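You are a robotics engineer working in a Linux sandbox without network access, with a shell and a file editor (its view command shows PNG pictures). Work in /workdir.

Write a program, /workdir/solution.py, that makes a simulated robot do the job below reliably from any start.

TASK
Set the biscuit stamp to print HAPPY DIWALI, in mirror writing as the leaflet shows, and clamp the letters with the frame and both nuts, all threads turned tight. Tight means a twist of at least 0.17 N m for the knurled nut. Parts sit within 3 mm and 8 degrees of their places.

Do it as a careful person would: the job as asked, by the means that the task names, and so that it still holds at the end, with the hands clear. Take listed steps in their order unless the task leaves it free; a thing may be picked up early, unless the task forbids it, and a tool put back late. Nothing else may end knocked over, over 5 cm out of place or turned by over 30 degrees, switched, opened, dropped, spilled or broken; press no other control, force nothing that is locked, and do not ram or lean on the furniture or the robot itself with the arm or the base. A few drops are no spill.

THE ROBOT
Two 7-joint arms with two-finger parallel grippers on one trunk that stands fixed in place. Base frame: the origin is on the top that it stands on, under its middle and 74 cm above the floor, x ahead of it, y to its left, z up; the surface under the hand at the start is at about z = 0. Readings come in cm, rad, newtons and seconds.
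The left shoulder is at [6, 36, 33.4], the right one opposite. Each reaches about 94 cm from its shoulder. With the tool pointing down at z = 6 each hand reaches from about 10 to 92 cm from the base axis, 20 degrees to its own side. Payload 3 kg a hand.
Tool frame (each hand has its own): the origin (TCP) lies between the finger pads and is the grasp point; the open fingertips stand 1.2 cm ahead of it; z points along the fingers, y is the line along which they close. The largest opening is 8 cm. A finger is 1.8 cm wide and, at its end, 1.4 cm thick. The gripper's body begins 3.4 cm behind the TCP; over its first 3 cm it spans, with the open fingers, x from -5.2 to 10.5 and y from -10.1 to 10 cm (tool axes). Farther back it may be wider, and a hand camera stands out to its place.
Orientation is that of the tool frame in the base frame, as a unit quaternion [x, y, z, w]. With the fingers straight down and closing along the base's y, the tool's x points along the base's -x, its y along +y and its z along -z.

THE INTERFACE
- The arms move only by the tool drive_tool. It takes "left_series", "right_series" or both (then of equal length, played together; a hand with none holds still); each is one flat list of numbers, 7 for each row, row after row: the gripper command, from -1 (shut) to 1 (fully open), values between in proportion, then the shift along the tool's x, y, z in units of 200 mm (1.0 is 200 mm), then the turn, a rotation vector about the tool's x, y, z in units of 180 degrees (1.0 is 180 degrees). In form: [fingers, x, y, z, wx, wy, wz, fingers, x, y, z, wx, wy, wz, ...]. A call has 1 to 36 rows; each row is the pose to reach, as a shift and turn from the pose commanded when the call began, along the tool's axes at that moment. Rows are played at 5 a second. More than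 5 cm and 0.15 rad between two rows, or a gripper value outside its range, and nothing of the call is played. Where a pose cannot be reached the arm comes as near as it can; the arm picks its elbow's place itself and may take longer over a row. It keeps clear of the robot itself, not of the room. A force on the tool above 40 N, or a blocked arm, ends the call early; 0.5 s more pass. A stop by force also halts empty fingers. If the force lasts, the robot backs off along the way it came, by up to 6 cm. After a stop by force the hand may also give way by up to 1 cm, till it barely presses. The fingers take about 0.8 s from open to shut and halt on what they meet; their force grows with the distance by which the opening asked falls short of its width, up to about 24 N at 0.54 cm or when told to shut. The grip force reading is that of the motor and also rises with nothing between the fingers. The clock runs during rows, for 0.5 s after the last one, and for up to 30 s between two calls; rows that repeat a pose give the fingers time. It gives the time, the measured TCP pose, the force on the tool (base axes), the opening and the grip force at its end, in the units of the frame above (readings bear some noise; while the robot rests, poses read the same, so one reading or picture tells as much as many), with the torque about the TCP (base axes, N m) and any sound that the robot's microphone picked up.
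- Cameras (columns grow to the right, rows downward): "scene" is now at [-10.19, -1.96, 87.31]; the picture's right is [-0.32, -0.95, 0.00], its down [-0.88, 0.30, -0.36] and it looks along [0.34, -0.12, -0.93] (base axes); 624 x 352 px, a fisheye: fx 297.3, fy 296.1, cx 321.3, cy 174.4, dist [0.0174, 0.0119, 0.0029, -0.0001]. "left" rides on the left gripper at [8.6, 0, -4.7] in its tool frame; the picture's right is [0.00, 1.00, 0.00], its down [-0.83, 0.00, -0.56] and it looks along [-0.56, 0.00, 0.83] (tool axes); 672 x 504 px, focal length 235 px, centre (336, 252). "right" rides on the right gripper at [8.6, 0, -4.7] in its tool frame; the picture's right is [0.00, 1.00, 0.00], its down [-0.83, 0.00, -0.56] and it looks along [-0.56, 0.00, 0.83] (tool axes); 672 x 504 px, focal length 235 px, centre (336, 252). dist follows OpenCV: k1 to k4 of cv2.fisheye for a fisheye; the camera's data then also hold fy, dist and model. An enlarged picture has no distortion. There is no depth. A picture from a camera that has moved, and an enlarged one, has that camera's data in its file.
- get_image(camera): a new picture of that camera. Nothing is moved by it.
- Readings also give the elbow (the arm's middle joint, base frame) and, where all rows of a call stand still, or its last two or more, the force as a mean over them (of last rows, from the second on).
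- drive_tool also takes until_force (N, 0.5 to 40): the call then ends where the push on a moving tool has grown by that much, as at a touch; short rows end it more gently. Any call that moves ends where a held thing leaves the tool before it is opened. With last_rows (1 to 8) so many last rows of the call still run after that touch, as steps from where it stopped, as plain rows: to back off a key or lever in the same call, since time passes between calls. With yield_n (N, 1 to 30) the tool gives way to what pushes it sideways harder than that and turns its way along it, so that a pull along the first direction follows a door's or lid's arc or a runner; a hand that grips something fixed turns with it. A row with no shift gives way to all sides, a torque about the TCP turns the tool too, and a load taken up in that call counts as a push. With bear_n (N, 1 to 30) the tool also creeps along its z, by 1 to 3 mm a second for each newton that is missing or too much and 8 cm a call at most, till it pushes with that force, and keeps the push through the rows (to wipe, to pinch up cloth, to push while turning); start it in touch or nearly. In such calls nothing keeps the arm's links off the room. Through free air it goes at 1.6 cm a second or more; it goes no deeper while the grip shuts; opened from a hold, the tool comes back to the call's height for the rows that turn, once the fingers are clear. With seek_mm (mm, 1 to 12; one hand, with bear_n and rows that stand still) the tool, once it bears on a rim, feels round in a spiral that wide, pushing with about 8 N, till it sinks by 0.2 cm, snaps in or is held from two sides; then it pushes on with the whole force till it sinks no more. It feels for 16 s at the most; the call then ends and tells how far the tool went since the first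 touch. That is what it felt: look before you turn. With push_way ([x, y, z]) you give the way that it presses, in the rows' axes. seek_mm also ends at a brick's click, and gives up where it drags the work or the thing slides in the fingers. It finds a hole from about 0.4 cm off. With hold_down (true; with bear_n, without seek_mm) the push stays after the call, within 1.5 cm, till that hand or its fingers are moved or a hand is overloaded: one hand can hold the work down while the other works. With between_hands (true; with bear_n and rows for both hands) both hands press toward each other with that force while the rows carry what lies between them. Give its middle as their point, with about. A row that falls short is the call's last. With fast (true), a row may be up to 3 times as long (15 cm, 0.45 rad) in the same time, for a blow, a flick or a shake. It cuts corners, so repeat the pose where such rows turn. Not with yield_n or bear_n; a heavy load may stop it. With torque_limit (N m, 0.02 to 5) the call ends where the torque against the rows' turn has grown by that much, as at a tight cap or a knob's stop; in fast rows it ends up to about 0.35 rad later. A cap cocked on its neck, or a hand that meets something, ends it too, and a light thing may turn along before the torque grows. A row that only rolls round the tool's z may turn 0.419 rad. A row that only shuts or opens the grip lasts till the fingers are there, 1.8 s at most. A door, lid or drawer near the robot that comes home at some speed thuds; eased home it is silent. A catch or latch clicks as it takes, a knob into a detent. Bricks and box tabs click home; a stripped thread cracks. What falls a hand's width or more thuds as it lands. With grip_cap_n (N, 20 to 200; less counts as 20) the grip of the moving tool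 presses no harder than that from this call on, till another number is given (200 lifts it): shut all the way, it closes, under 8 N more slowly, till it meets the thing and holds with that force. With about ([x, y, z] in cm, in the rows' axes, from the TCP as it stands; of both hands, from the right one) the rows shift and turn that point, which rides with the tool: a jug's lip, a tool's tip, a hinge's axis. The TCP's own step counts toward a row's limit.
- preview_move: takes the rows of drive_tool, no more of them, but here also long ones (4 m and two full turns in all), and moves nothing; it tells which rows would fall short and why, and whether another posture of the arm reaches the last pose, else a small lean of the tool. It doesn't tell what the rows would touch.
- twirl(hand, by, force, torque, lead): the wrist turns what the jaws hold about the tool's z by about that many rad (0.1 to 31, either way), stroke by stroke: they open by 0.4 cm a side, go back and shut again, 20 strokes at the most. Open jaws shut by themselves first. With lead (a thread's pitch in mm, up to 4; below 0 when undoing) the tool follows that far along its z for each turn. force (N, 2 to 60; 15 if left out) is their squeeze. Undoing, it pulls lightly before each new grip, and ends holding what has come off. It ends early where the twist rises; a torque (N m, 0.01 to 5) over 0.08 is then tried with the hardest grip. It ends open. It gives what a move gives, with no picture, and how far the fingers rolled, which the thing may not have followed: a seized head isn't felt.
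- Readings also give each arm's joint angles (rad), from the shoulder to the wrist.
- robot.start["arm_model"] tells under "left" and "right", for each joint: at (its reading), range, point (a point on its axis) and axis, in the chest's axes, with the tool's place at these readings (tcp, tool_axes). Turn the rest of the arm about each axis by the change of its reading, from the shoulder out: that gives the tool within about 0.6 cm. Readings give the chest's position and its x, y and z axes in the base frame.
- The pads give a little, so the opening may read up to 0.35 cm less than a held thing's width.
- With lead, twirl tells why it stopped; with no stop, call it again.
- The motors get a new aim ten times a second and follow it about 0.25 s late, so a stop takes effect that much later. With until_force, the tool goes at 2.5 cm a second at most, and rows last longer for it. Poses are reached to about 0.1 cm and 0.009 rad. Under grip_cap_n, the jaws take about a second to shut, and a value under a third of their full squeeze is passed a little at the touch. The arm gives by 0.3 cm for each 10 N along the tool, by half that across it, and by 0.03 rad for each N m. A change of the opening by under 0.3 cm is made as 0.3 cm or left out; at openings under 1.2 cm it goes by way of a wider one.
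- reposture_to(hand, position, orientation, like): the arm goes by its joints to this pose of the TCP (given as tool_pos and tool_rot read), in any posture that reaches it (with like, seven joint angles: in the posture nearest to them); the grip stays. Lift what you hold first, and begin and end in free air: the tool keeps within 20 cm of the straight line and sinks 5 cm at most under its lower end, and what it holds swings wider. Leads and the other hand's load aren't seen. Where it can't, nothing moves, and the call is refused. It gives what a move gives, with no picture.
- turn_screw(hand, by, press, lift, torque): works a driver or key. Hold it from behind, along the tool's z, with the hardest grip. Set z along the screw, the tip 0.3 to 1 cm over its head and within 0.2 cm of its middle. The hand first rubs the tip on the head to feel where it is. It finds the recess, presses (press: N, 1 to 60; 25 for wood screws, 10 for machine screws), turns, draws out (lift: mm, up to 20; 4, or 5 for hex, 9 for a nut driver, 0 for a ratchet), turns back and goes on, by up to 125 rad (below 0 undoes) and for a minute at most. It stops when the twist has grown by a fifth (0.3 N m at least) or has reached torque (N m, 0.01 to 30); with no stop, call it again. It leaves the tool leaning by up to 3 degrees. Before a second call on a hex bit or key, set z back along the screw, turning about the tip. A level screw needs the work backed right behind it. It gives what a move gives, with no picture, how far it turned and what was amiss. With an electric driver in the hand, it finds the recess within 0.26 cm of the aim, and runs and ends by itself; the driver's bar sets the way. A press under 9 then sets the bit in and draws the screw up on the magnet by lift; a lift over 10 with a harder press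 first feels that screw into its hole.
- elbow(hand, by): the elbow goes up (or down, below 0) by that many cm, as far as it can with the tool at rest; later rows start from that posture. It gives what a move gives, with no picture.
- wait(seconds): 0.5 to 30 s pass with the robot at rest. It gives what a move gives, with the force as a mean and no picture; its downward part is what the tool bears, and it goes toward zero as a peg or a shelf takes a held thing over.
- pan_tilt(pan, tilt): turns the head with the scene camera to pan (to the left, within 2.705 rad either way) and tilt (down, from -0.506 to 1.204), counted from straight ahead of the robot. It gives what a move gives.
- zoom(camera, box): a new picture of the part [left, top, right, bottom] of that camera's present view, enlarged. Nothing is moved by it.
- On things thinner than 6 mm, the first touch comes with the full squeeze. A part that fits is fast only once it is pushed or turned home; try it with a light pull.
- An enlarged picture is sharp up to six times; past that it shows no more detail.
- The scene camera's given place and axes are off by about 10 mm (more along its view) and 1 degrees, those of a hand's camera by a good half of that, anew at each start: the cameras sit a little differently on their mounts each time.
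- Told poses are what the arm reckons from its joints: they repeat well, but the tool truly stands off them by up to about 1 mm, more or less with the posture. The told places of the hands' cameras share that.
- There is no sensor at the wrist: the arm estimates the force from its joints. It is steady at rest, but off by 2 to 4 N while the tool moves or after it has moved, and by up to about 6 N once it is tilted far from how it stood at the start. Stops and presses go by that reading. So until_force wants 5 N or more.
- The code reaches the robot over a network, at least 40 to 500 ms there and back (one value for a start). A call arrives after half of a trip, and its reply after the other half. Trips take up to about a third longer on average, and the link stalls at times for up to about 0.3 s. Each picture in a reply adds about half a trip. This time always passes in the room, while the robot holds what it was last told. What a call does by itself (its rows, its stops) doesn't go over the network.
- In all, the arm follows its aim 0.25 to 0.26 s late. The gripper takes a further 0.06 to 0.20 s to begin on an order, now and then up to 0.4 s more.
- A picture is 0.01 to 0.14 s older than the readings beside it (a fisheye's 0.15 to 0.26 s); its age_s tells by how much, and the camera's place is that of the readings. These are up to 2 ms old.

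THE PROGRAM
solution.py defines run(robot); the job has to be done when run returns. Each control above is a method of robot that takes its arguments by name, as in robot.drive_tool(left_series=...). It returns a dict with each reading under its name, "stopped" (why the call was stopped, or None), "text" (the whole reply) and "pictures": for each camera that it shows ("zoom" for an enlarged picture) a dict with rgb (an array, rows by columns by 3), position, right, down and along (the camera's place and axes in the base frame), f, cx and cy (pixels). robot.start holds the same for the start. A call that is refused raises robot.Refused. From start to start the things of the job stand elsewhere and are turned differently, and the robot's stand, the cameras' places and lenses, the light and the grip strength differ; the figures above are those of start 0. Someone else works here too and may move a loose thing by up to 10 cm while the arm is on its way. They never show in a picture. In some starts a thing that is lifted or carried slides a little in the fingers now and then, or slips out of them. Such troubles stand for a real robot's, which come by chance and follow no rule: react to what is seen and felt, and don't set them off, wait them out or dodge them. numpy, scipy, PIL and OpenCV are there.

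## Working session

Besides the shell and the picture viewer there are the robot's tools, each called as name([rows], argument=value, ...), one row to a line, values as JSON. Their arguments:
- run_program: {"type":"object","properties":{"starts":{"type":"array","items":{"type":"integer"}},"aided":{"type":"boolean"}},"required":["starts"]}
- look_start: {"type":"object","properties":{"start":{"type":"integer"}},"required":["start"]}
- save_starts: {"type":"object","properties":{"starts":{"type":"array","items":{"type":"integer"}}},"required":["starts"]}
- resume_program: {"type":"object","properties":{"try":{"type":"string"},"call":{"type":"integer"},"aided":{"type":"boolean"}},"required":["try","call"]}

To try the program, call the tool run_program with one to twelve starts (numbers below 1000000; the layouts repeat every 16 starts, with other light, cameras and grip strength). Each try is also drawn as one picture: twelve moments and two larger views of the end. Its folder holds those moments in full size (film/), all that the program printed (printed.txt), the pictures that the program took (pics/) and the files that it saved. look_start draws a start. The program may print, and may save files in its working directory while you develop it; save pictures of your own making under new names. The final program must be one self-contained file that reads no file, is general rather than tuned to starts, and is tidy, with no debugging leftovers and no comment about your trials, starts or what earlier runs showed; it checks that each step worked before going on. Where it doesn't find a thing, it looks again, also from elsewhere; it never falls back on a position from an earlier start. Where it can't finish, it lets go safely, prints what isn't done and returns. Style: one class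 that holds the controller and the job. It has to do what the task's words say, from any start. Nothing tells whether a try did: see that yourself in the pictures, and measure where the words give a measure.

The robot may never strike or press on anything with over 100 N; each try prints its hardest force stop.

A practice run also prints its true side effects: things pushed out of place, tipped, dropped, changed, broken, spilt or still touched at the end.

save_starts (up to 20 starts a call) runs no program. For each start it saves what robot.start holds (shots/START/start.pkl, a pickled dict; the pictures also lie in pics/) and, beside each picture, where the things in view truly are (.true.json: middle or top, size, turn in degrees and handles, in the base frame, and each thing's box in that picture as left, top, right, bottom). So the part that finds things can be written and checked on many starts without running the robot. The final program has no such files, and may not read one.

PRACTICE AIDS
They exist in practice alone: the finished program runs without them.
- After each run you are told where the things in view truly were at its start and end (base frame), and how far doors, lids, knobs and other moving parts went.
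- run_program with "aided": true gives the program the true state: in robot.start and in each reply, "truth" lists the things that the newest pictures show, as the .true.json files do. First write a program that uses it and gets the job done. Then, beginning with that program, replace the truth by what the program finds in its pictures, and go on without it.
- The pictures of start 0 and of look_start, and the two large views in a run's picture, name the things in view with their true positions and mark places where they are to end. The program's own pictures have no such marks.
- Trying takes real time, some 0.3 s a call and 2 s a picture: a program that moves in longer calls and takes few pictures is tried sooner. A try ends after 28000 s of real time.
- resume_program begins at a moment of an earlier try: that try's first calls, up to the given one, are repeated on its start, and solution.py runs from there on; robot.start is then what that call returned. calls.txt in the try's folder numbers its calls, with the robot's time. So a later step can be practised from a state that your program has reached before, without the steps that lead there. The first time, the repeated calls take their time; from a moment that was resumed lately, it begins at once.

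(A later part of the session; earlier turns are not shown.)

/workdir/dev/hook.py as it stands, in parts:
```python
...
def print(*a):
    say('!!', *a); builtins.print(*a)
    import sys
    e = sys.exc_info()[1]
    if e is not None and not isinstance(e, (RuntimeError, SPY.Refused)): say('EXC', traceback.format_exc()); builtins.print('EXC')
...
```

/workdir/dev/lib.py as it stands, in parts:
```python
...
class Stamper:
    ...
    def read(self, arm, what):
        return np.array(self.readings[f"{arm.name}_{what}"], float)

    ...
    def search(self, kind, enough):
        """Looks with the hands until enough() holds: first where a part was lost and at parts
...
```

run_program(starts=[41,25,57,45,50,58], aided=true)

```text
start 41: the program ran to its end; ended at 951 s after 562 calls; force stops 0; side effects: none; picture: runs/040_start41/film.png
truly, at the start (base frame, cm): stamp block middle [31.8, 0.2, 1.9], turned -90.0 degrees; letter h tile middle [33.8, 27.9, 1.6], turned -90.0 degrees; letter y tile middle [31.0, -21.6, 1.6], turned -90.0 degrees; letter i tile middle [40.7, -8.6, 1.2], turned -47.0 degrees; letter w tile middle [17.6, -34.3, 1.2], turned 146.0 degrees; letter a tile middle [33.8, 22.7, 1.6], turned -90.0 degrees; letter l tile middle [41.2, 7.8, 1.2], turned -121.0 degrees; letter i tile middle [50.5, 27.3, 1.2], turned -105.0 degrees; teal frame middle [17.3, -20.8, 1.5], turned 110.0 degrees; knurled nut middle [21.3, -12.2, 0.5], turned -117.0 degrees; knurled nut middle [16.4, -39.0, 0.5], turned -166.0 degrees; stamp leaflet middle [56.3, 0.1, 13.3], turned -89.0 degrees; letter e tile middle [40.0, 27.9, 1.6], turned -90.0 degrees; frame tray middle [33.8, -23.8, 0.8], turned -90.0 degrees; letter t tile middle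 [31.0, -26.0, 1.6], turned -90.0 degrees; letter tray middle [33.8, 22.7, 0.7], turned -90.0 degrees
truly, at the end (base frame, cm): stamp block middle [31.9, 0.4, 1.9], turned -93.0 degrees; letter h tile middle [33.9, -3.3, 3.0], turned -93.0 degrees; letter a tile middle [29.7, 1.3, 3.0], turned -93.0 degrees; letter p tile middle [34.1, 0.3, 3.0], turned -93.0 degrees; letter p tile middle [34.2, 2.0, 3.0], turned -93.0 degrees; letter y tile middle [34.3, 3.8, 3.0], turned -93.0 degrees; letter d tile middle [29.5, -3.9, 3.0], turned -93.0 degrees; letter i tile middle [29.9, 4.8, 3.0], turned -93.0 degrees; letter w tile middle [29.6, -0.4, 3.0], turned -93.0 degrees; letter a tile middle [34.0, -1.5, 3.0], turned -93.0 degrees; letter l tile middle [29.8, 3.1, 3.0], turned -92.0 degrees; letter i tile middle [29.6, -2.2, 3.0], turned -93.0 degrees; teal frame middle [31.8, 0.3, 3.1], turned 87.0 degrees; knurled nut middle [31.6, -6.8, 3.3], turned -146.0 degrees; knurled nut middle [32.3, 7.6, 3.3], turned -105.0 degrees
The stamp is set and clamped.

start 25: the program ran to its end; ended at 1080 s after 520 calls; force stops 0; side effects: none; picture: runs/040_start25/film.png
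truly, at the start (base frame, cm): stamp block middle [31.8, 0.2, 1.9], turned -90.0 degrees; letter h tile middle [33.8, 27.9, 1.6], turned -90.0 degrees; letter a tile middle [21.3, 10.1, 1.2], turned 152.0 degrees; letter p tile middle [28.1, 15.7, 1.6], turned -8.0 degrees; letter p tile middle [38.2, 36.9, 1.2], turned -161.0 degrees; letter d tile middle [22.2, 5.0, 1.2], turned -129.0 degrees; letter i tile middle [40.7, -8.7, 1.2], turned -47.0 degrees; letter w tile middle [17.6, -34.3, 1.2], turned 146.0 degrees; letter a tile middle [33.8, 22.7, 1.6], turned -90.0 degrees; letter l tile middle [41.2, 7.8, 1.2], turned -121.0 degrees; letter i tile middle [50.5, 27.3, 1.2], turned -105.0 degrees; teal frame middle [17.3, -20.8, 1.5], turned 110.0 degrees; knurled nut middle [21.3, -12.2, 0.5], turned -117.0 degrees; stamp leaflet middle [56.3, 0.1, 13.3], turned -89.0 degrees; letter e tile middle [40.0, 27.9, 1.6], turned -90.0 degrees; letter tray middle [33.8, 22.7, 0.7], turned -90.0 degrees
truly, at the end (base frame, cm): stamp block middle [31.7, 0.3, 1.9], turned -91.0 degrees; letter h tile middle [33.9, -3.2, 3.0], turned -92.0 degrees; letter a tile middle [29.5, 1.2, 3.0], turned -91.0 degrees; letter p tile middle [33.9, 0.2, 3.0], turned -92.0 degrees; letter p tile middle [34.0, 2.0, 3.0], turned -92.0 degrees; letter y tile middle [34.1, 3.8, 3.0], turned -92.0 degrees; letter d tile middle [29.4, -4.1, 3.0], turned -91.0 degrees; letter i tile middle [29.6, 4.7, 3.0], turned -91.0 degrees; letter w tile middle [29.5, -0.5, 3.0], turned -91.0 degrees; letter a tile middle [33.9, -1.5, 3.0], turned -91.0 degrees; letter l tile middle [29.6, 3.0, 3.0], turned -91.0 degrees; letter i tile middle [29.5, -2.3, 3.0], turned -91.0 degrees; teal frame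 middle [31.7, 0.3, 3.1], turned 88.0 degrees; knurled nut middle [31.6, -6.9, 3.3], turned -147.0 degrees; knurled nut middle [31.9, 7.5, 3.3], turned -117.0 degrees
The stamp is set and clamped.

start 57: the program ran to its end; ended at 992 s after 548 calls; force stops 0; side effects: none; picture: runs/040_start57/film.png
truly, at the start (base frame, cm): stamp block middle [31.8, 0.2, 1.9], turned -90.0 degrees; letter h tile middle [33.8, 27.9, 1.6], turned -90.0 degrees; letter a tile middle [21.3, 10.1, 1.2], turned 152.0 degrees; letter p tile middle [28.1, 15.7, 1.6], turned -8.0 degrees; letter p tile middle [38.2, 36.9, 1.2], turned -161.0 degrees; letter d tile middle [22.2, 5.0, 1.2], turned -129.0 degrees; letter i tile middle [40.7, -8.7, 1.2], turned -47.0 degrees; letter a tile middle [33.8, 22.7, 1.6], turned -90.0 degrees; letter l tile middle [41.2, 7.8, 1.2], turned -121.0 degrees; letter i tile middle [50.5, 27.3, 1.2], turned -105.0 degrees; teal frame middle [17.3, -20.8, 1.5], turned 110.0 degrees; knurled nut middle [21.3, -12.2, 0.5], turned -117.0 degrees; stamp leaflet middle [56.3, 0.1, 13.3], turned -89.0 degrees; letter e tile middle [40.0, 27.9, 1.6], turned -90.0 degrees; frame tray middle [33.8, -23.8, 0.8], turned -90.0 degrees; letter tray middle [33.8, 22.7, 0.7], turned -90.0 degrees
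truly, at the end (base frame, cm): stamp block middle [31.8, 0.2, 1.9], turned -91.0 degrees; letter h tile middle [33.9, -3.4, 3.0], turned -92.0 degrees; letter a tile middle [34.0, -1.6, 3.0], turned -92.0 degrees; letter p tile middle [34.0, 0.1, 3.0], turned -92.0 degrees; letter p tile middle [34.1, 1.9, 3.0], turned -92.0 degrees; letter y tile middle [34.1, 3.6, 3.0], turned -92.0 degrees; letter d tile middle [29.5, -4.1, 3.0], turned -91.0 degrees; letter i tile middle [29.8, 4.7, 3.0], turned -91.0 degrees; letter w tile middle [29.6, -0.7, 3.0], turned -91.0 degrees; letter a tile middle [29.7, 1.1, 3.0], turned -90.0 degrees; letter l tile middle [29.7, 2.9, 3.0], turned -91.0 degrees; letter i tile middle [29.6, -2.4, 3.0], turned -92.0 degrees; teal frame middle [31.8, 0.2, 3.1], turned 88.0 degrees; knurled nut middle [31.7, -7.0, 3.3], turned -149.0 degrees; knurled nut middle [32.0, 7.4, 3.3], turned -90.0 degrees
The stamp is set and clamped.

start 45: the program ran to its end; ended at 2461 s after 1698 calls; force stops 0; side effects: none; picture: runs/040_start45/film.png
truly, at the start (base frame, cm): stamp block middle [31.8, 0.2, 1.9], turned -90.0 degrees; letter h tile middle [34.6, 29.3, 1.6], turned -90.0 degrees; letter p tile middle [13.1, 13.1, 1.2], turned 11.0 degrees; letter d tile middle [43.9, 19.0, 1.6], turned -98.0 degrees; letter i tile middle [16.9, 10.4, 1.2], turned -143.0 degrees; letter w tile middle [20.1, -23.9, 0.8], turned -2.0 degrees; letter a tile middle [34.6, 24.1, 1.6], turned -90.0 degrees; letter l tile middle [16.8, -29.8, 1.2], turned -70.0 degrees; letter i tile middle [42.1, 9.5, 1.2], turned 80.0 degrees; teal frame middle [39.8, -23.8, 2.3], turned -90.0 degrees; stamp leaflet middle [57.4, 1.9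, 13.3], turned -90.0 degrees; letter e tile middle [40.8, 29.3, 1.6], turned -90.0 degrees; frame tray middle [33.8, -23.8, 0.8], turned -90.0 degrees; letter tray middle [34.6, 24.1, 0.7], turned -90.0 degrees; napkin middle [26.5, 49.3, 2.0], its own corners [[27.4, 50.7, 0.1], [16.8, 43.7, 0.3], [16.5, 53.3, 0.8], [26.9, 46.8, 5.4]], 19% lying open
truly, at the end (base frame, cm): stamp block middle [31.9, -0.2, 1.9], turned -90.0 degrees; letter h tile middle [34.1, -3.7, 3.0], turned -90.0 degrees; letter a tile middle [29.7, 0.7, 3.0], turned -90.0 degrees; letter p tile middle [34.1, -0.1, 3.0], turned -90.0 degrees; letter p tile middle [34.1, 1.6, 3.0], turned -90.0 degrees; letter y tile middle [34.1, 3.3, 3.0], turned -90.0 degrees; letter d tile middle [29.7, -4.6, 3.0], turned -90.0 degrees; letter i tile middle [29.7, -2.8, 3.0], turned -90.0 degrees; letter w tile middle [29.7, -1.0, 3.0], turned -90.0 degrees; letter a tile middle [34.1, -1.9, 3.0], turned -90.0 degrees; letter l tile middle [29.7, 2.5, 3.0], turned -90.0 degrees; letter i tile middle [29.7, 4.2, 3.0], turned 90.0 degrees; teal frame middle [31.9, -0.2, 3.1], turned -90.0 degrees; knurled nut middle [31.9, 7.0, 3.3], turned -67.0 degrees; knurled nut middle [31.9, -7.4, 3.9], turned 166.0 degrees
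While placing the nut: the nut slipped out of the left hand.
While tightening a nut: the nut doesn't come tight.
While tightening a nut: the nut doesn't come tight.
While tightening a nut: the nut doesn't come tight.
While tightening a nut: the nut doesn't come tight.
While tightening a nut: the nut doesn't come tight.
While tightening a nut: the nut doesn't come tight.
Not done: tightening a nut, tightening a nut.

start 50: the program ran to its end; ended at 1187 s after 897 calls; force stops 0; side effects: none; picture: runs/040_start50/film.png
truly, at the start (base frame, cm): stamp block middle [38.8, 4.1, 1.9], turned -83.0 degrees; letter h tile middle [38.8, 32.9, 1.6], turned -90.0 degrees; letter a tile middle [47.3, 26.7, 1.6], turned -26.0 degrees; letter p tile middle [49.0, 14.8, 1.2], turned 173.0 degrees; letter d tile middle [33.0, 43.0, 1.2], turned 168.0 degrees; letter w tile middle [25.4, -26.9, 1.2], turned -73.0 degrees; letter a tile middle [38.8, 27.7, 1.6], turned -90.0 degrees; letter l tile middle [40.1, -31.3, 1.2], turned -6.0 degrees; teal frame middle [44.8, -18.8, 2.3], turned -90.0 degrees; knurled nut middle [29.6, -10.3, 0.9], turned 57.0 degrees; stamp leaflet middle [63.3, 8.2, 13.3], turned -90.0 degrees; letter e tile middle [45.0, 32.9, 1.6], turned -90.0 degrees; napkin middle [31.5, 54.3, 2.0], its own corners [[32.4, 55.7, 0.1], [21.8, 48.7, 0.3], [21.5, 58.3, 0.8], [31.9, 51.8, 5.4]], 19% lying open; letter tray middle [38.8, 27.7, 0.7], turned -90.0 degrees; frame tray middle [38.8, -18.7, 0.8], turned -90.0 degrees; letter t tile middle [36.0, -21.0, 1.6], turned -90.0 degrees
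truly, at the end (base frame, cm): stamp block middle [45.0, 7.5, 1.9], turned -49.0 degrees; letter h tile middle [49.0, 6.3, 3.0], turned -50.0 degrees; letter a tile middle [42.8, 6.7, 3.0], turned -50.0 degrees; letter p tile middle [46.7, 9.0, 3.0], turned -49.0 degrees; letter p tile middle [45.6, 10.3, 3.0], turned -49.0 degrees; letter y tile middle [44.4, 11.6, 3.0], turned -49.0 degrees; letter d tile middle [46.3, 2.7, 3.0], turned -49.0 degrees; letter a tile middle [47.9, 7.6, 3.0], turned -49.0 degrees; teal frame middle [45.0, 7.5, 3.1], turned -49.0 degrees; knurled nut middle [49.7, 2.1, 3.9], turned -64.0 degrees; knurled nut middle [52.9, 19.4, 0.5], turned 6.0 degrees
While placing the nut: the fingers met something at the nut.
While placing the nut: the nut doesn't sit well in the fingers.
While sorting things out: the nut slipped out of the left hand.
While placing the nut: the stamp block isn't to be found.
While sorting things out: the stamp block isn't to be found.
While placing the nut: the stamp block isn't to be found.
While sorting things out: the stamp block isn't to be found.
While placing the nut: the stamp block isn't to be found.
While sorting things out: the stamp block isn't to be found.
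While placing the nut: the stamp block isn't to be found.
Not done: placing the nut, tightening a nut, tightening a nut.

start 58: the program ran to its end; ended at 873 s after 481 calls; force stops 0; side effects: none; picture: runs/040_start58/film.png
truly, at the start (base frame, cm): stamp block middle [36.8, 5.2, 1.9], turned -90.0 degrees; letter p tile middle [46.3, 11.2, 1.2], turned -135.0 degrees; letter y tile middle [36.0, -16.6, 1.6], turned -90.0 degrees; letter i tile middle [25.7, 43.8, 1.2], turned -84.0 degrees; teal frame middle [33.6, -29.1, 2.1], turned -6.0 degrees; knurled nut middle [42.7, -18.8, 0.9], turned 172.0 degrees; knurled nut middle [46.6, 2.1, 0.5], turned -56.0 degrees; letter e tile middle [45.1, 34.0, 1.6], turned -89.0 degrees; frame tray middle [38.8, -18.8, 0.8], turned -90.0 degrees; stamp leaflet middle [62.7, 4.5, 13.3], turned -89.0 degrees; letter t tile middle [36.0, -21.0, 1.6], turned -90.0 degrees; letter tray middle [39.0, 28.7, 0.7], turned -89.0 degrees; napkin middle [31.5, 54.3, 2.0], its own corners [[32.4, 55.7, 0.1], [21.8, 48.7, 0.3], [21.5, 58.3, 0.8], [31.9, 51.8, 5.4]], 19% lying open
truly, at the end (base frame, cm): stamp block middle [36.8, 5.3, 1.9], turned -92.0 degrees; letter h tile middle [38.9, 1.7, 3.0], turned -92.0 degrees; letter a tile middle [34.7, 6.2, 3.0], turned -91.0 degrees; letter p tile middle [39.0, 7.0, 3.0], turned -92.0 degrees; letter p tile middle [39.0, 5.2, 3.0], turned -92.0 degrees; letter y tile middle [39.1, 8.7, 3.0], turned -92.0 degrees; letter d tile middle [34.5, 1.0, 3.0], turned -92.0 degrees; letter i tile middle [34.6, 2.7, 3.0], turned -92.0 degrees; letter w tile middle [34.6, 4.4, 3.0], turned -91.0 degrees; letter a tile middle [38.9, 3.5, 3.0], turned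 -92.0 degrees; letter l tile middle [34.7, 7.9, 3.0], turned -92.0 degrees; letter i tile middle [34.7, 9.7, 3.0], turned -91.0 degrees; teal frame middle [36.8, 5.3, 3.1], turned 88.0 degrees; knurled nut middle [37.0, 12.5, 3.3], turned 160.0 degrees; knurled nut middle [36.6, -1.9, 3.3], turned -125.0 degrees
The stamp is set and clamped.
```

```bash
cd /workdir; awk '/===== placing the nut/{p=1} p' runs/040_start45/log.txt | cut -c1-210 | head -90
```

```text
[401 558s] ===== placing the nut cpu20 pics95
[401 558s] plan left nut[ 33.87 -32.5    0.92]-1 q0.89 cost1.8 pitch-0 yaw89 open3.5 direct 
[406 569s] tray [-0.    0.13] 1.0
[406 569s] look left T[ 30.88 -26.08   1.61]-90 q0.72 err[-0.12 -0.08  0.01]0; nut[ 33.9  -32.5    0.92]2 q0.81 err[-0.1  -0.1   0.02]
[406 569s] plan left nut[ 33.9  -32.5    0.92]2 q0.81 cost0.4 pitch-0 yaw92 open3.5 direct at hand
[410 574s] grip 2.4 2.5 35.9 [0.01 0.   0.03] [-0.9  1.9  0.6]
[414 581s] load [ 0.01 -0.   -0.05] [ 0.03 -1.14  0.25] q0.00 0.70  err[-0.09 -0.07 -0.01]
[415 581s] block [-0.1  -0.11 -0.03] 0.57 q1.00 err[-0.12 -0.06]0.2
[419 587s] stop 0.4 [ 1.9  1.5 -0.1] stopped in row 6 (left hand): the force on the tool changed 
[419 587s] insert (0, 0) h0.07 [-0.02 -0.02  0.07] [ 1.9  1.5 -0.1] True
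[424 592s] block [0.03 0.04 0.  ] 0.16 q1.00 err[-0.09 -0.03]0.4
[424 592s] seen nut [0.02 0.01 0.01] 0.71
[424 592s] ===== placing the nut cpu22 pics99
[424 592s] plan left nut[ 24.66 -14.72   0.92]1 q0.76 cost2.9 pitch0 yaw1 open3.5 direct 
[427 597s] tray [-0.16  0.15] 0.89
[427 597s] look left nut[ 24.62 -14.71   0.92]-2 q0.90 err[-0.08 -0.01  0.02]
[427 597s] plan left nut[ 24.62 -14.71   0.92]-2 q0.90 cost2.3 pitch-20 yaw-2 open7.9 STAGE 
[430 602s] tray [-0.02 -0.  ] 0.9
[430 602s] look left nut[ 24.6  -14.72   0.91]0 q0.86 err[-0.1  -0.02  0.01]
[430 602s] plan left nut[ 24.6  -14.72   0.91]0 q0.86 cost1.2 pitch-20 yaw0 open7.9 STAGE at hand
[434 614s] grip 2.62 2.5 35.9 [0.01 0.   0.11] [-0.2 -0.2 -0.6]
[437 620s] !! While placing the nut: the nut slipped out of the left hand.
[437 620s] ===== sorting things out cpu27 pics101
[448 627s] survey [31.84  0.37] err[0.04 0.07]-0.0 E[40.97 29.15  1.62]-89 q0.86; T[  7.81 -12.09   1.62]-169 q0.81; nut[20.08 -7.64  0.92]-4 q0.76
[451 634s] block [-0.09 -0.12 -0.01] 0.54 q0.98 err[-0.06 -0.05]0.5
[451 634s] seen H tile [ 0.    0.02 -0.02] 0.86
[451 634s] seen A tile [ 0.02  0.02 -0.03] 0.92
[451 634s] seen P tile [-0.02  0.04  0.08] 0.93
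[451 634s] seen P tile [-0.01  0.04  0.12] 0.95
[451 634s] seen Y tile [0.   0.02 0.06] 0.99
[451 634s] seen D tile [ 0.02  0.01 -0.04] 0.95
[451 634s] seen I tile [-0.02  0.02  0.1 ] 0.73
[451 634s] seen W tile [0.02 0.01 0.  ] 0.98
[451 634s] seen A tile [ 0.01  0.01 -0.22] 0.95
[451 634s] seen L tile [-0.06 -0.01  0.06] 1.0
[451 634s] seen I tile [-0.01  0.02  0.01] 0.98
[451 634s] seen frame [0.   0.03 0.01] 0.71
[451 634s] seen nut [-0.01 -0.    0.08] 0.72
[451 634s] ===== placing the nut cpu29 pics111
[451 634s] plan left nut[20.08 -7.64  0.92]-4 q0.76 cost1.5 pitch0 yaw6 open3.5 direct 
[454 640s] tray [ 0.09 -0.31] 0.62
[454 640s] look left nut[20.17 -7.89  0.92]2 q0.69 err[-0.03  0.01  0.02]
[454 640s] plan left nut[20.17 -7.89  0.92]2 q0.69 cost0.3 pitch0 yaw2 open3.5 direct at hand
[458 645s] grip 2.35 2.5 36.1 [-0.05 -0.01 -0.02] [ 1.1  2.5 -1.3]
[462 651s] load [-0.21  0.04 -0.01] [-0.06  1.45 -0.03] q0.00 0.54  err[-0.01 -0.17  0.02]
[463 651s] block [ 0.03 -0.07 -0.  ] -0.17 q1.00 err[-0.02 -0.12]0.4
[467 657s] insert (0, 0) h-0.28 [ 0.    0.   -0.28] [-0.1 -0.9  0.5] False
[472 663s] block [ 0.02  0.05 -0.02] -0.08 q0.85 err[-0.1  -0.07]0.3
[472 663s] seen nut [ 0.02  0.03 -0.57] 0.74
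[472 663s] ===== tightening a nut cpu30 pics115
[476 671s] block [0.05 0.2  0.07] -0.60 q0.89 err[-0.04  0.13]-0.3
[476 671s] seen nut [-0.    0.02 -0.02] 0.53
[482 679s] block [-0.09 -0.21 -0.07] 0.54 q0.98 err[-0.13 -0.08]0.2
[482 679s] seen nut [ 0.01  0.07 -0.52] 0.63
[487 686s] block [ 0.01 -0.03  0.03] -0.04 q1.00 err[-0.12 -0.12]0.2
[487 686s] seen nut [ 0.02  0.04 -0.64] 0.69
[498 702s] stroke -0.02/-0.00 -0.00/0.21 -0.01/0.06 -0.05/-0.04 -0.01/0.08 after -0.00 
[509 718s] stroke -0.03/-0.01 -0.01/0.16 0.00/-0.03 -0.04/0.20 -0.01/-0.07 after -0.04 
[520 735s] stroke -0.04/0.14 -0.08/0.02 -0.04/0.11 -0.02/0.10 -0.06/0.08 after -0.06 
[531 751s] stroke 0.05/-0.01 0.03/-0.03 0.04/0.16 0.05/0.20 0.02/0.12 after 0.02 
[542 768s] stroke -0.04/0.18 -0.05/0.02 -0.05/0.11 -0.11/0.01 -0.05/0.08 after -0.05 
[553 784s] stroke -0.01/-0.01 -0.04/0.16 -0.01/-0.03 0.00/0.20 -0.00/-0.07 after 0.01 
[564 802s] stroke -0.01/0.14 0.01/0.02 0.01/0.16 0.01/0.01 -0.00/0.12 after -0.00 
[575 818s] stroke -0.03/0.14 0.01/0.21 0.03/0.11 0.01/0.10 -0.03/0.08 after -0.00 
[586 834s] stroke -0.03/0.14 -0.02/0.11 -0.01/-0.03 -0.00/0.10 0.02/0.12 after 0.02 
[597 851s] stroke 0.00/-0.01 0.00/0.11 0.00/0.16 -0.04/0.01 -0.05/0.17 after -0.02 
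[608 868s] stroke 0.01/-0.01 0.01/-0.08 -0.03/0.06 -0.00/0.01 -0.03/0.17 after -0.03 
[619 884s] stroke 0.03/0.18 0.00/-0.03 0.03/0.16 0.03/0.01 0.05/0.17 after 0.04 
[630 901s] stroke 0.00/0.18 -0.04/0.26 -0.05/0.06 -0.01/0.20 -0.04/0.17 after -0.05 
[641 918s] stroke 0.06/0.18 0.00/0.16 0.04/0.11 0.00/0.20 0.04/0.17 after 0.05 
[652 934s] stroke -0.01/-0.01 -0.04/0.02 -0.02/0.25 -0.02/0.10 0.01/0.08 after -0.05 
[663 950s] stroke 0.03/0.14 0.03/0.16 0.04/0.25 0.07/0.05 0.07/0.17 after 0.06 
[663 950s] !! While tightening a nut: the nut doesn't come tight.
[663 950s] ===== sorting things out cpu31 pics118
[678 962s] survey [31.88  0.29] err[-0.02 -0.01]-0.2 E[40.96 29.14  1.62]-89 q0.85; T[  7.81 -12.09   1.62]-169 q0.78
[681 969s] block [-0.1  -0.13  0.01] 0.50 q1.00 err[-0.12 -0.14]0.3
[681 969s] seen H tile [-0.01  0.01  0.01] 0.89
[681 969s] seen A tile [0.02 0.01 0.02] 0.96
[681 969s] seen P tile [-0.03  0.05  0.04] 0.95
[681 969s] seen P tile [-0.01  0.04  0.11] 0.96
[681 969s] seen Y tile [0.   0.01 0.04] 0.95
[681 969s] seen D tile [ 0.01  0.01 -0.01] 0.97
[681 969s] seen I tile [-0.01  0.03 -0.12] 0.74
[681 969s] seen W tile [0.01 0.01 0.02] 0.98
[681 969s] seen A tile [ 0.01  0.01 -0.34] 0.93
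[681 969s] seen L tile [-0.07  0.   -0.23] 0.98
[681 969s] seen I tile [ 0.    0.05 -0.18] 0.95
[681 969s] seen frame [-0.    0.02  0.01] 0.7
[681 969s] seen nut [-0.    0.01  0.06] 0.73
[681 969s] seen nut [ 0.03  0.01 -0.55] 0.54
```

```bash
cd /workdir; awk '/===== placing the nut/{p=1} p' runs/040_start50/log.txt | cut -c1-210 | head -90
```

```text
[349 456s] ===== placing the nut cpu16 pics81
[349 456s] plan right nut[28.63  0.46  0.52]1 q0.73 cost0.5 pitch0 yaw1 open3.5 direct 
[352 462s] tray [-0.   -0.11] 0.48
[352 462s] look right nut[28.67  0.33  0.52]-1 q0.76 err[-0.03  0.03  0.02]
[352 462s] plan right nut[28.67  0.33  0.52]-1 q0.76 cost-0.8 pitch-0 yaw-1 open3.5 direct at hand
[356 467s] grip 2.41 2.5 22.5 [ 0.04  0.03 -0.01] [-0.3 -2.6  0.3]
[360 473s] load [ 0.04  0.01 -0.11] [ 0.12  1.01 -0.12] q0.00 0.77  err[ 0.04 -0.02  0.07]
[361 473s] block [-0.08  0.06  0.02] 0.17 q0.96 err[-0.05  0.09]0.0
[365 479s] stop 0.42 [ 0.9 -1.2  0.4] stopped in row 7 (right hand): the force on the tool changed
[365 479s] insert (0, 0) h0.08 [-0.04 -0.03  0.08] [ 0.9 -1.2  0.4] True
[370 484s] block [0.02 0.02 0.  ] -0.25 q0.98 err[-0.02  0.  ]0.8
[370 484s] seen nut [ 0.    0.02 -0.02] 0.56
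[370 484s] ===== placing the nut cpu16 pics85
[370 484s] plan right nut[ 29.53 -10.24   0.92]1 q0.78 cost2.1 pitch-20 yaw1 open7.9 STAGE 
[373 491s] tray [-0.04  0.17] 0.89
[373 491s] look right nut[ 29.51 -10.29   0.92]-1 q0.93 err[-0.09  0.01  0.02]
[373 491s] plan right nut[ 29.51 -10.29   0.92]-1 q0.93 cost0.9 pitch-20 yaw-1 open7.9 STAGE at hand
[377 503s] grip 2.69 2.5 22.9 [ 0.03 -0.02  0.01] [-0.3 -0.5 -1.6]
[382 516s] stop 1.23 [ 0.8 -1.5 -1. ] stopped in row 9 (right hand): the force on the tool changed
[383 517s] stop 1.21 [ 0.9 -1.8  0.2] stopped in row 3 (right hand): the force on the tool changed
[387 521s] tray [-0.    0.07] 0.07
[387 521s] look right nut[28.15  0.53  0.53]-2 q0.83 err[ 0.25  0.43 -0.37]
[387 521s] plan left nut[28.15  0.53  0.53]-2 q0.83 cost0.8 pitch-0 yaw-2 open3.5 direct 
[392 530s] tray [ 0.   -0.03] 0.01
[392 530s] look left nut[27.42  0.25  0.53]2 q0.82 err[-0.48  0.15 -0.37]
[392 530s] plan left nut[27.42  0.25  0.53]2 q0.82 cost-0.8 pitch-0 yaw2 open3.5 direct at hand
[395 536s] stop 1.16 [ 0.4 -0.7  1.5] stopped in row 6 (left hand): the force on the tool changed 
[396 537s] stop 1.16 [ 0.6 -0.2  1.2] stopped in row 2 (left hand): the force on the tool changed 
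[396 537s] TOUCH [ 0.02 -0.03  1.2 ] [ 0.6 -0.2  1.2]
[396 537s] !! While placing the nut: the fingers met something at the nut.
[396 537s] ===== sorting things out cpu21 pics88
[408 543s] survey [38.83  4.01] err[0.03 0.01]0.8 E[44.9  33.02  1.62]-89 q0.86; T[13.16 -2.98  1.62]146 q0.85; nut[27.8   0.08  0.92]-0 q0.83
[411 549s] block [-0.14  0.05 -0.01] -0.30 q1.00 err[-0.11  0.06]0.5
[411 549s] seen H tile [ 0.02 -0.   -0.09] 0.74
[411 549s] seen A tile [0.03 0.   0.05] 0.88
[411 549s] seen P tile [-0.    0.04 -0.05] 0.92
[411 549s] seen P tile [ 0.04  0.02 -0.07] 0.94
[411 549s] seen Y tile [0.03 0.   0.06] 0.94
[411 549s] seen D tile [0.04 0.04 0.05] 0.98
[411 549s] seen I tile [ 0.03 -0.02 -0.1 ] 0.66
[411 549s] seen W tile [ 0.02  0.04 -0.02] 0.99
[411 549s] seen A tile [ 0.04  0.02 -0.01] 0.95
[411 549s] seen L tile [-0.03  0.02  0.15] 0.98
[411 549s] seen I tile [0.02 0.02 0.17] 0.95
[411 549s] seen frame [-0.05  0.02  0.  ] 0.75
[411 549s] seen nut [ 0.   -0.02  0.06] 0.72
[411 549s] ===== placing the nut cpu23 pics98
[411 549s] plan left nut[27.8   0.08  0.92]-0 q0.83 cost1.9 pitch-0 yaw60 open3.5 direct 
[414 554s] tray [0.15 0.18] 0.78
[414 554s] look left nut[27.8   0.19  0.92]-0 q0.71 err[-0.1   0.09  0.02]
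[414 554s] plan left nut[27.8   0.19  0.92]-0 q0.71 cost1.0 pitch-0 yaw60 open3.5 direct at hand
[418 564s] grip 2.69 2.5 22.8 [ 0.03 -0.05 -0.06] [ 0.  -1.6  1.7]
[422 569s] load [-0.08 -0.18  0.18] [-0.25 -6.99 -0.03] q0.00 0.28  err[-0.05 -0.14 -0.15]
[422 569s] !! While placing the nut: the nut doesn't sit well in the fingers.
[422 569s] ===== sorting things out cpu24 pics100
[424 573s] !! While sorting things out: the nut slipped out of the left hand.
[424 573s] ===== placing the nut cpu24 pics100
[491 655s] !! While placing the nut: the stamp block isn't to be found.
[491 655s] ===== sorting things out cpu29 pics124
[559 741s] !! While sorting things out: the stamp block isn't to be found.
[559 741s] ===== placing the nut cpu34 pics148
[627 826s] !! While placing the nut: the stamp block isn't to be found.
[627 826s] ===== sorting things out cpu40 pics172
[694 912s] !! While sorting things out: the stamp block isn't to be found.
[694 912s] ===== placing the nut cpu46 pics196
[761 999s] !! While placing the nut: the stamp block isn't to be found.
[761 999s] ===== sorting things out cpu51 pics220
[829 1092s] !! While sorting things out: the stamp block isn't to be found.
[829 1092s] ===== placing the nut cpu57 pics244
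[896 1184s] !! While placing the nut: the stamp block isn't to be found.
[896 1184s] ===== taking the hands away cpu62 pics268
[897 1187s] ===== taking the hands away cpu62 pics268
[897 1187s] ===== taking the hands away cpu62 pics268
[897 1187s] !! Not done: placing the nut, tightening a nut, tightening a nut.
[897 1187s] END cpu62 pics268
```

View /workdir/runs/040_start50/film.png

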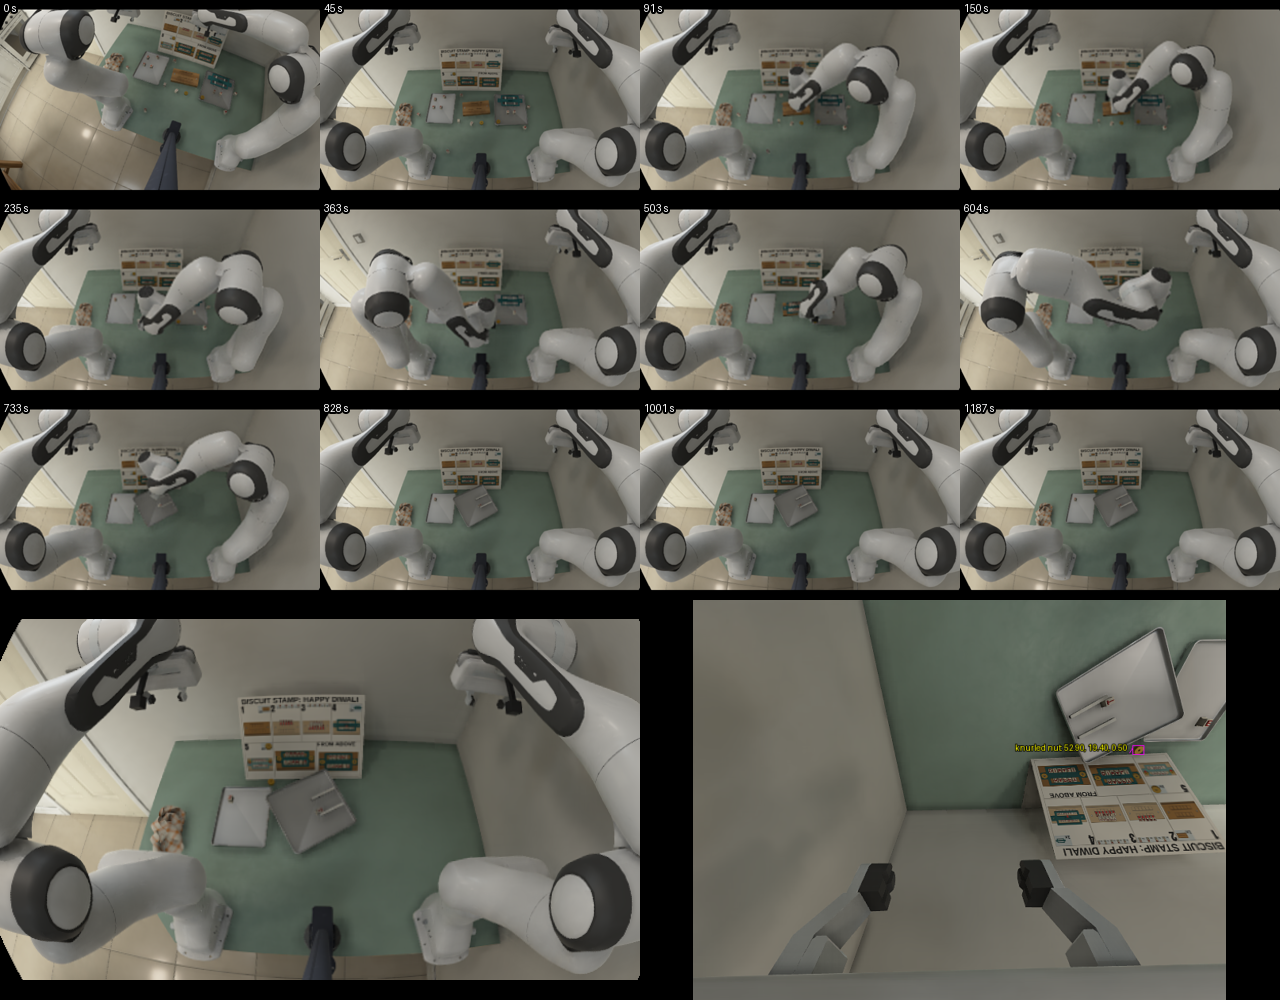

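```bash
cd /workdir; ls runs/040_start50/pics | grep png | sed -n '84,112p' | tr '\n' ' '; cat dev/mont.py
```

```text
391_zoom.png 394_zoom.png 402_zoom.png 403_zoom.png 413_zoom.png 416_zoom.png 431_zoom.png 437_zoom.png 445_scene.png 446_zoom.png 447_zoom.png 448_zoom.png 449_zoom.png 450_zoom.png 451_zoom.png 452_zoom.png 453_zoom.png 456_zoom.png 459_zoom.png 467_zoom.png 472_scene.png 473_zoom.png 474_zoom.png 475_zoom.png 476_zoom.png 477_zoom.png 478_zoom.png 479_zoom.png 480_zoom.png import sys,pickle,numpy as np
from PIL import Image,ImageDraw
def load(n):
    if n.endswith('.png') or n.endswith('.jpg'): return Image.open(n).convert('RGB')
    return Image.fromarray(pickle.load(open(n+'.pkl','rb'))['pic']['rgb'])
out=sys.argv[1]; cols=int(sys.argv[2]); ims=[load(n) for n in sys.argv[3:]]
w=max(i.width for i in ims); h=max(i.height for i in ims)
W=Image.new('RGB',(w*cols,h*((len(ims)+cols-1)//cols)))
for k,i in enumerate(ims):
    ImageDraw.Draw(i).text((3,3),sys.argv[3+k][-30:],fill=(255,255,0))
    W.paste(i,((k%cols)*w,(k//cols)*h))
W.save(out)
```

```bash
cd /workdir; python - <<'EOF'
import glob,re,collections
import numpy as np
D=collections.defaultdict(list)
for f in sorted(glob.glob('runs/0[34]*/log.txt')):
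    plan=None
    for l in open(f):
        if '] plan ' in l: plan=l
        m=re.search(r'\] grip ([\d.]+) ([\d.]+) ([\d.]+)',l)
        if m and plan:
            k=re.search(r'plan \w+ (\w+)\[',plan); k=k[1] if k else '?'
            k=k if k in('nut','frame') else 'tile'
            D[k,'STAGE' in plan].append((round(float(m[1])-float(m[2]),2),f.split('/')[1],l.split(']')[0]))
for k,v in D.items():
    v.sort(); print(k,len(v),np.percentile([x[0] for x in v],[0,2,50,98,100]),v[-5:])
EOF
grep -n "zoom\|get_image" runs/040_start45/calls.txt | sed -n '95,117p' | cut -c1-120; ls runs/040_start45/pics | grep png | sed -n '98,120p' | tr '\n' ' '
```

```text
('tile', False) 199 [-0.15 -0.13 -0.08 -0.05 -0.04] [(-0.05, '040_start25', '[245 415s'), (-0.05, '040_start25', '[281 481s'), (-0.05, '040_start25', '[59 85s'), (-0.05, '040_start25', '[79 117s'), (-0.04, '040_start58', '[227 314s')]
('frame', False) 18 [0.02   0.0234 0.05   0.06   0.06  ] [(0.05, '040_start58', '[313 442s'), (0.06, '035_start21', '[302 450s'), (0.06, '035_start30', '[348 487s'), (0.06, '040_start50', '[336 438s'), (0.06, '040_start57', '[360 519s')]
('nut', False) 37 [-0.17   -0.17   -0.11    0.0028  0.19  ] [(-0.09, '035_start28', '[363 599s'), (-0.09, '040_start50', '[356 467s'), (-0.09, '040_start57', '[381 551s'), (-0.07, '040_start57', '[421 618s'), (0.19, '040_start50', '[418 564s')]
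('tile', True) 29 [-0.98   -0.9688 -0.08   -0.0512 -0.04  ] [(-0.06, '035_start28', '[277 445s'), (-0.06, '040_start41', '[266 354s'), (-0.06, '040_start57', '[262 375s'), (-0.06, '040_start57', '[299 432s'), (-0.04, '040_start50', '[160 192s')]
('nut', True) 5 [-0.18   -0.1784 -0.11    0.1844  0.19  ] [(-0.18, '040_start57', '[403 589s'), (-0.16, '040_start41', '[370 497s'), (-0.11, '040_start25', '[369 633s'), (0.12, '040_start45', '[434 614s'), (0.19, '040_start50', '[377 503s')]
401:401 558.2 s zoom
406:406 568.7 s zoom
414:414 580.9 s zoom
415:415 581.2 s zoom
424:424 592.4 s zoom
427:427 596.7 s zoom
430:430 602.1 s zoom
440:440 627.2 s get_image
441:441 627.3 s zoom
442:442 627.6 s zoom
443:443 627.8 s zoom
444:444 628.0 s zoom
445:445 628.2 s zoom
446:446 628.4 s zoom
447:447 628.6 s zoom
448:448 628.9 s zoom
451:451 634.4 s zoom
454:454 639.9 s zoom
462:462 651.2 s zoom
463:463 651.6 s zoom
472:472 663.2 s zoom
476:476 670.8 s zoom
482:482 679.5 s zoom
271_zoom.png 286_zoom.png 290_zoom.png 293_scene.png 294_zoom.png 295_zoom.png 296_zoom.png 297_zoom.png 298_zoom.png 299_zoom.png 300_zoom.png 301_zoom.png 304_zoom.png 312_zoom.png 314_zoom.png 322_zoom.png 326_zoom.png 335_zoom.png 336_zoom.png 344_zoom.png 348_zoom.png 363_zoom.png 367_zoom.png 
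```

```bash
cd /workdir; python - <<'EOF'
import glob,os,re
run='runs/040_start45'
files=[f for f in sorted(glob.glob(run+'/pics/*.png'),key=lambda f:int(os.path.basename(f).split('_')[0])) if not os.path.basename(f).startswith('000')]
calls=[l.split()[0] for l in open(run+'/calls.txt') if 'zoom' in l or 'get_image' in l]
m=dict(zip(calls,files)); print(len(calls),len(files))
sel=[m[k] for k in ('406','414','454','462','472','487')]
os.system('python dev/mont.py /tmp/m.png 3 '+' '.join(sel))
EOF
```

```text
179 179
```

View /tmp/m.png

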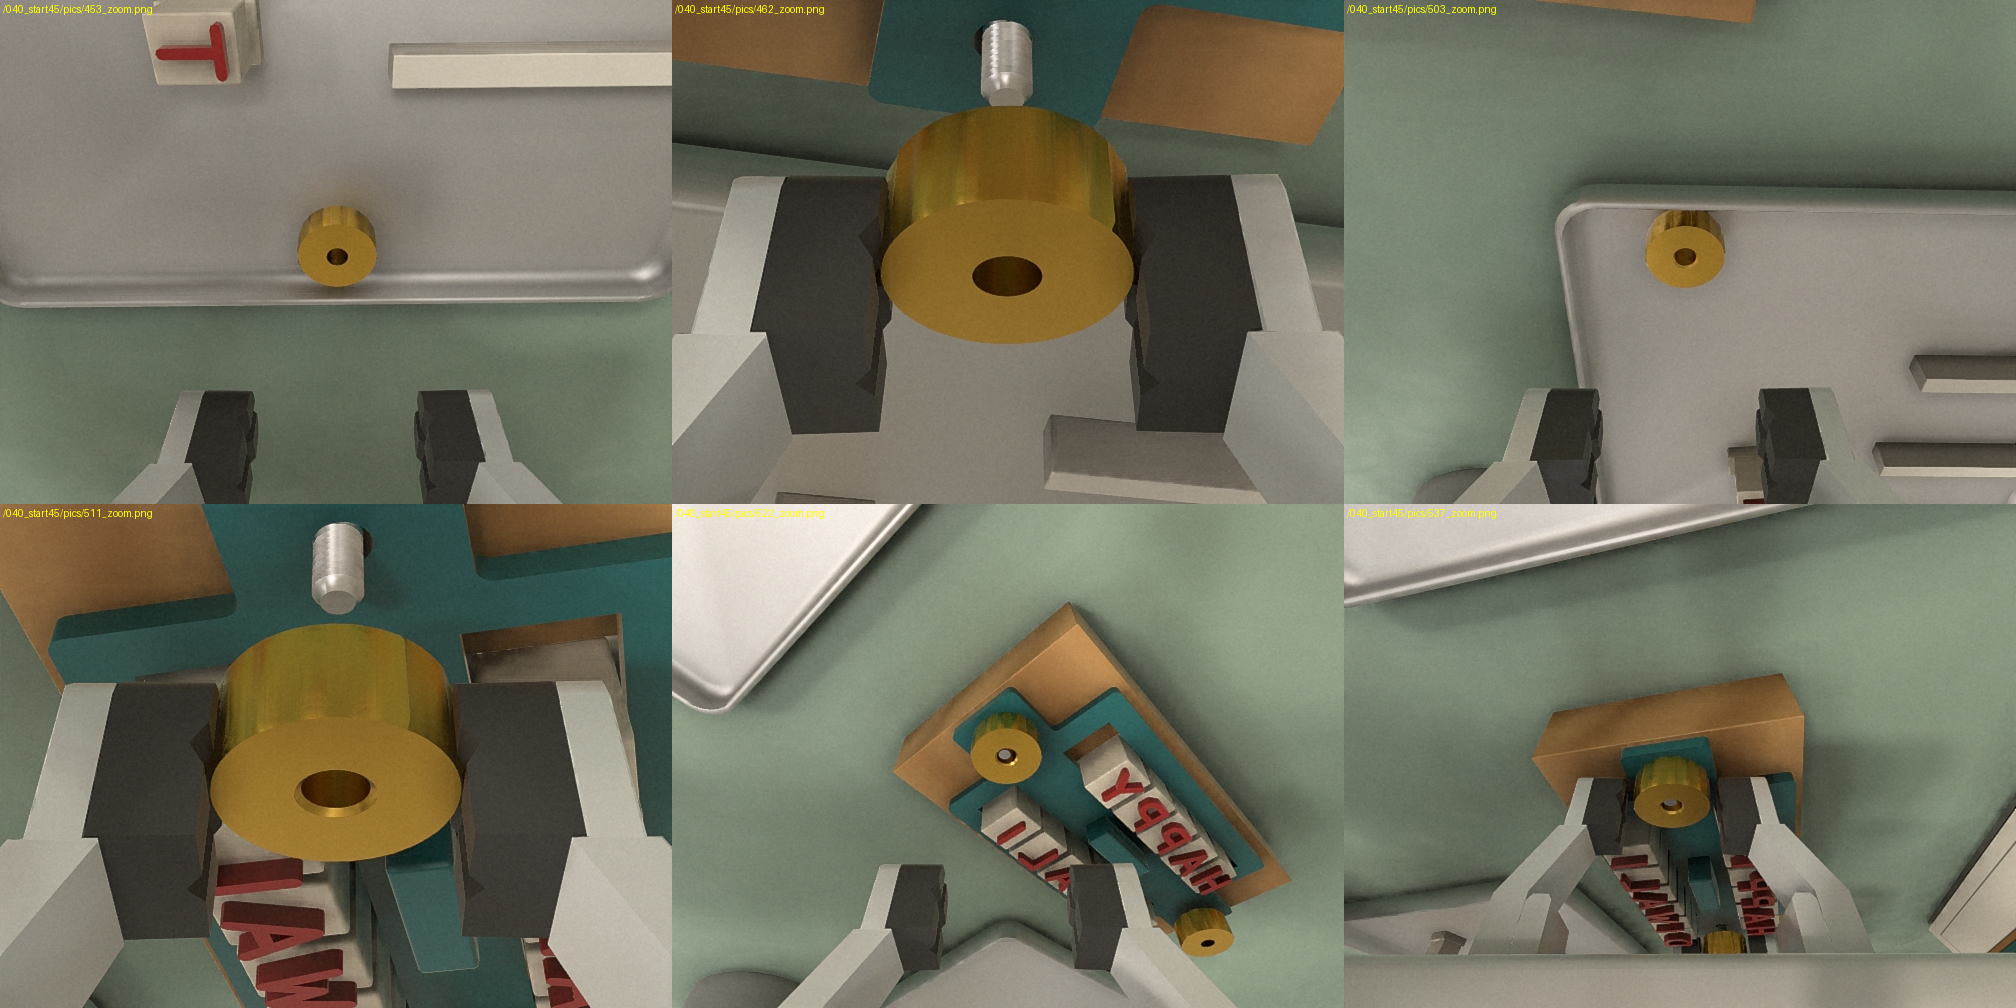

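```bash
cd /workdir; python - <<'EOF'
import glob,re,collections
import numpy as np
H=[]
for f in sorted(glob.glob('runs/*/log.txt')):
    step='';L=open(f).read().split('\n')
    for i,l in enumerate(L):
        if '=====' in l: step=l
        m=re.search(r'insert .* h(-?[\d.]+) .* (True|False)',l)
        if m and 'nut' in step: H.append((float(m[1]),m[2],f.split('/')[1]))
        if 'slipped' in l or "sit well" in l:
            print(f.split('/')[1],l[:95],' <<',L[i-1][:45])
H.sort(); print(len(H),H[:5],H[-8:],np.percentile([h[0] for h in H],[5,50,95]))
EOF
```

```text
030_start0 [434 593s] !! While placing the nut: the nut slipped out of the left hand.  << [434 593s] TEXT left joints allow a turn abou
030_start11 [291 403s] !! While placing the I tile: the I tile slipped out of the right hand.  << [291 403s] TEXT right joints allow a turn abo
035_start24 [328 468s] !! While placing the nut: the nut slipped out of the left hand.  << [328 468s] TEXT left joints allow a turn abou
035_start28 [189 295s] !! While placing the I tile: the I tile slipped out of the left hand.  << left_elbow: [26.19, 33
040_start45 [437 620s] !! While placing the nut: the nut slipped out of the left hand.  << [434 614s] grip 2.62 2.5 35.9 [0.01 0.   0.11
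040_start50 [422 569s] !! While placing the nut: the nut doesn't sit well in the fingers.  << [422 569s] load [-0.08 -0.18  0.18] [-0.25 -6
040_start50 [424 573s] !! While sorting things out: the nut slipped out of the left hand.  << [422 569s] ===== sorting things out cpu24 pic
63 [(-0.28, 'False', '040_start45'), (-0.17, 'True', '030_start11'), (-0.12, 'False', '030_start6'), (-0.04, 'True', '035_start30'), (-0.02, 'True', '035_start22')] [(0.21, 'True', '025_start6'), (0.3, 'True', '025_start6'), (0.32, 'True', '025_start6'), (0.39, 'True', '025_start6'), (0.39, 'True', '025_start6'), (0.41, 'True', '025_start6'), (0.54, 'True', '025_start6'), (0.69, 'True', '025_start6')] [-0.038  0.05   0.39 ]
```

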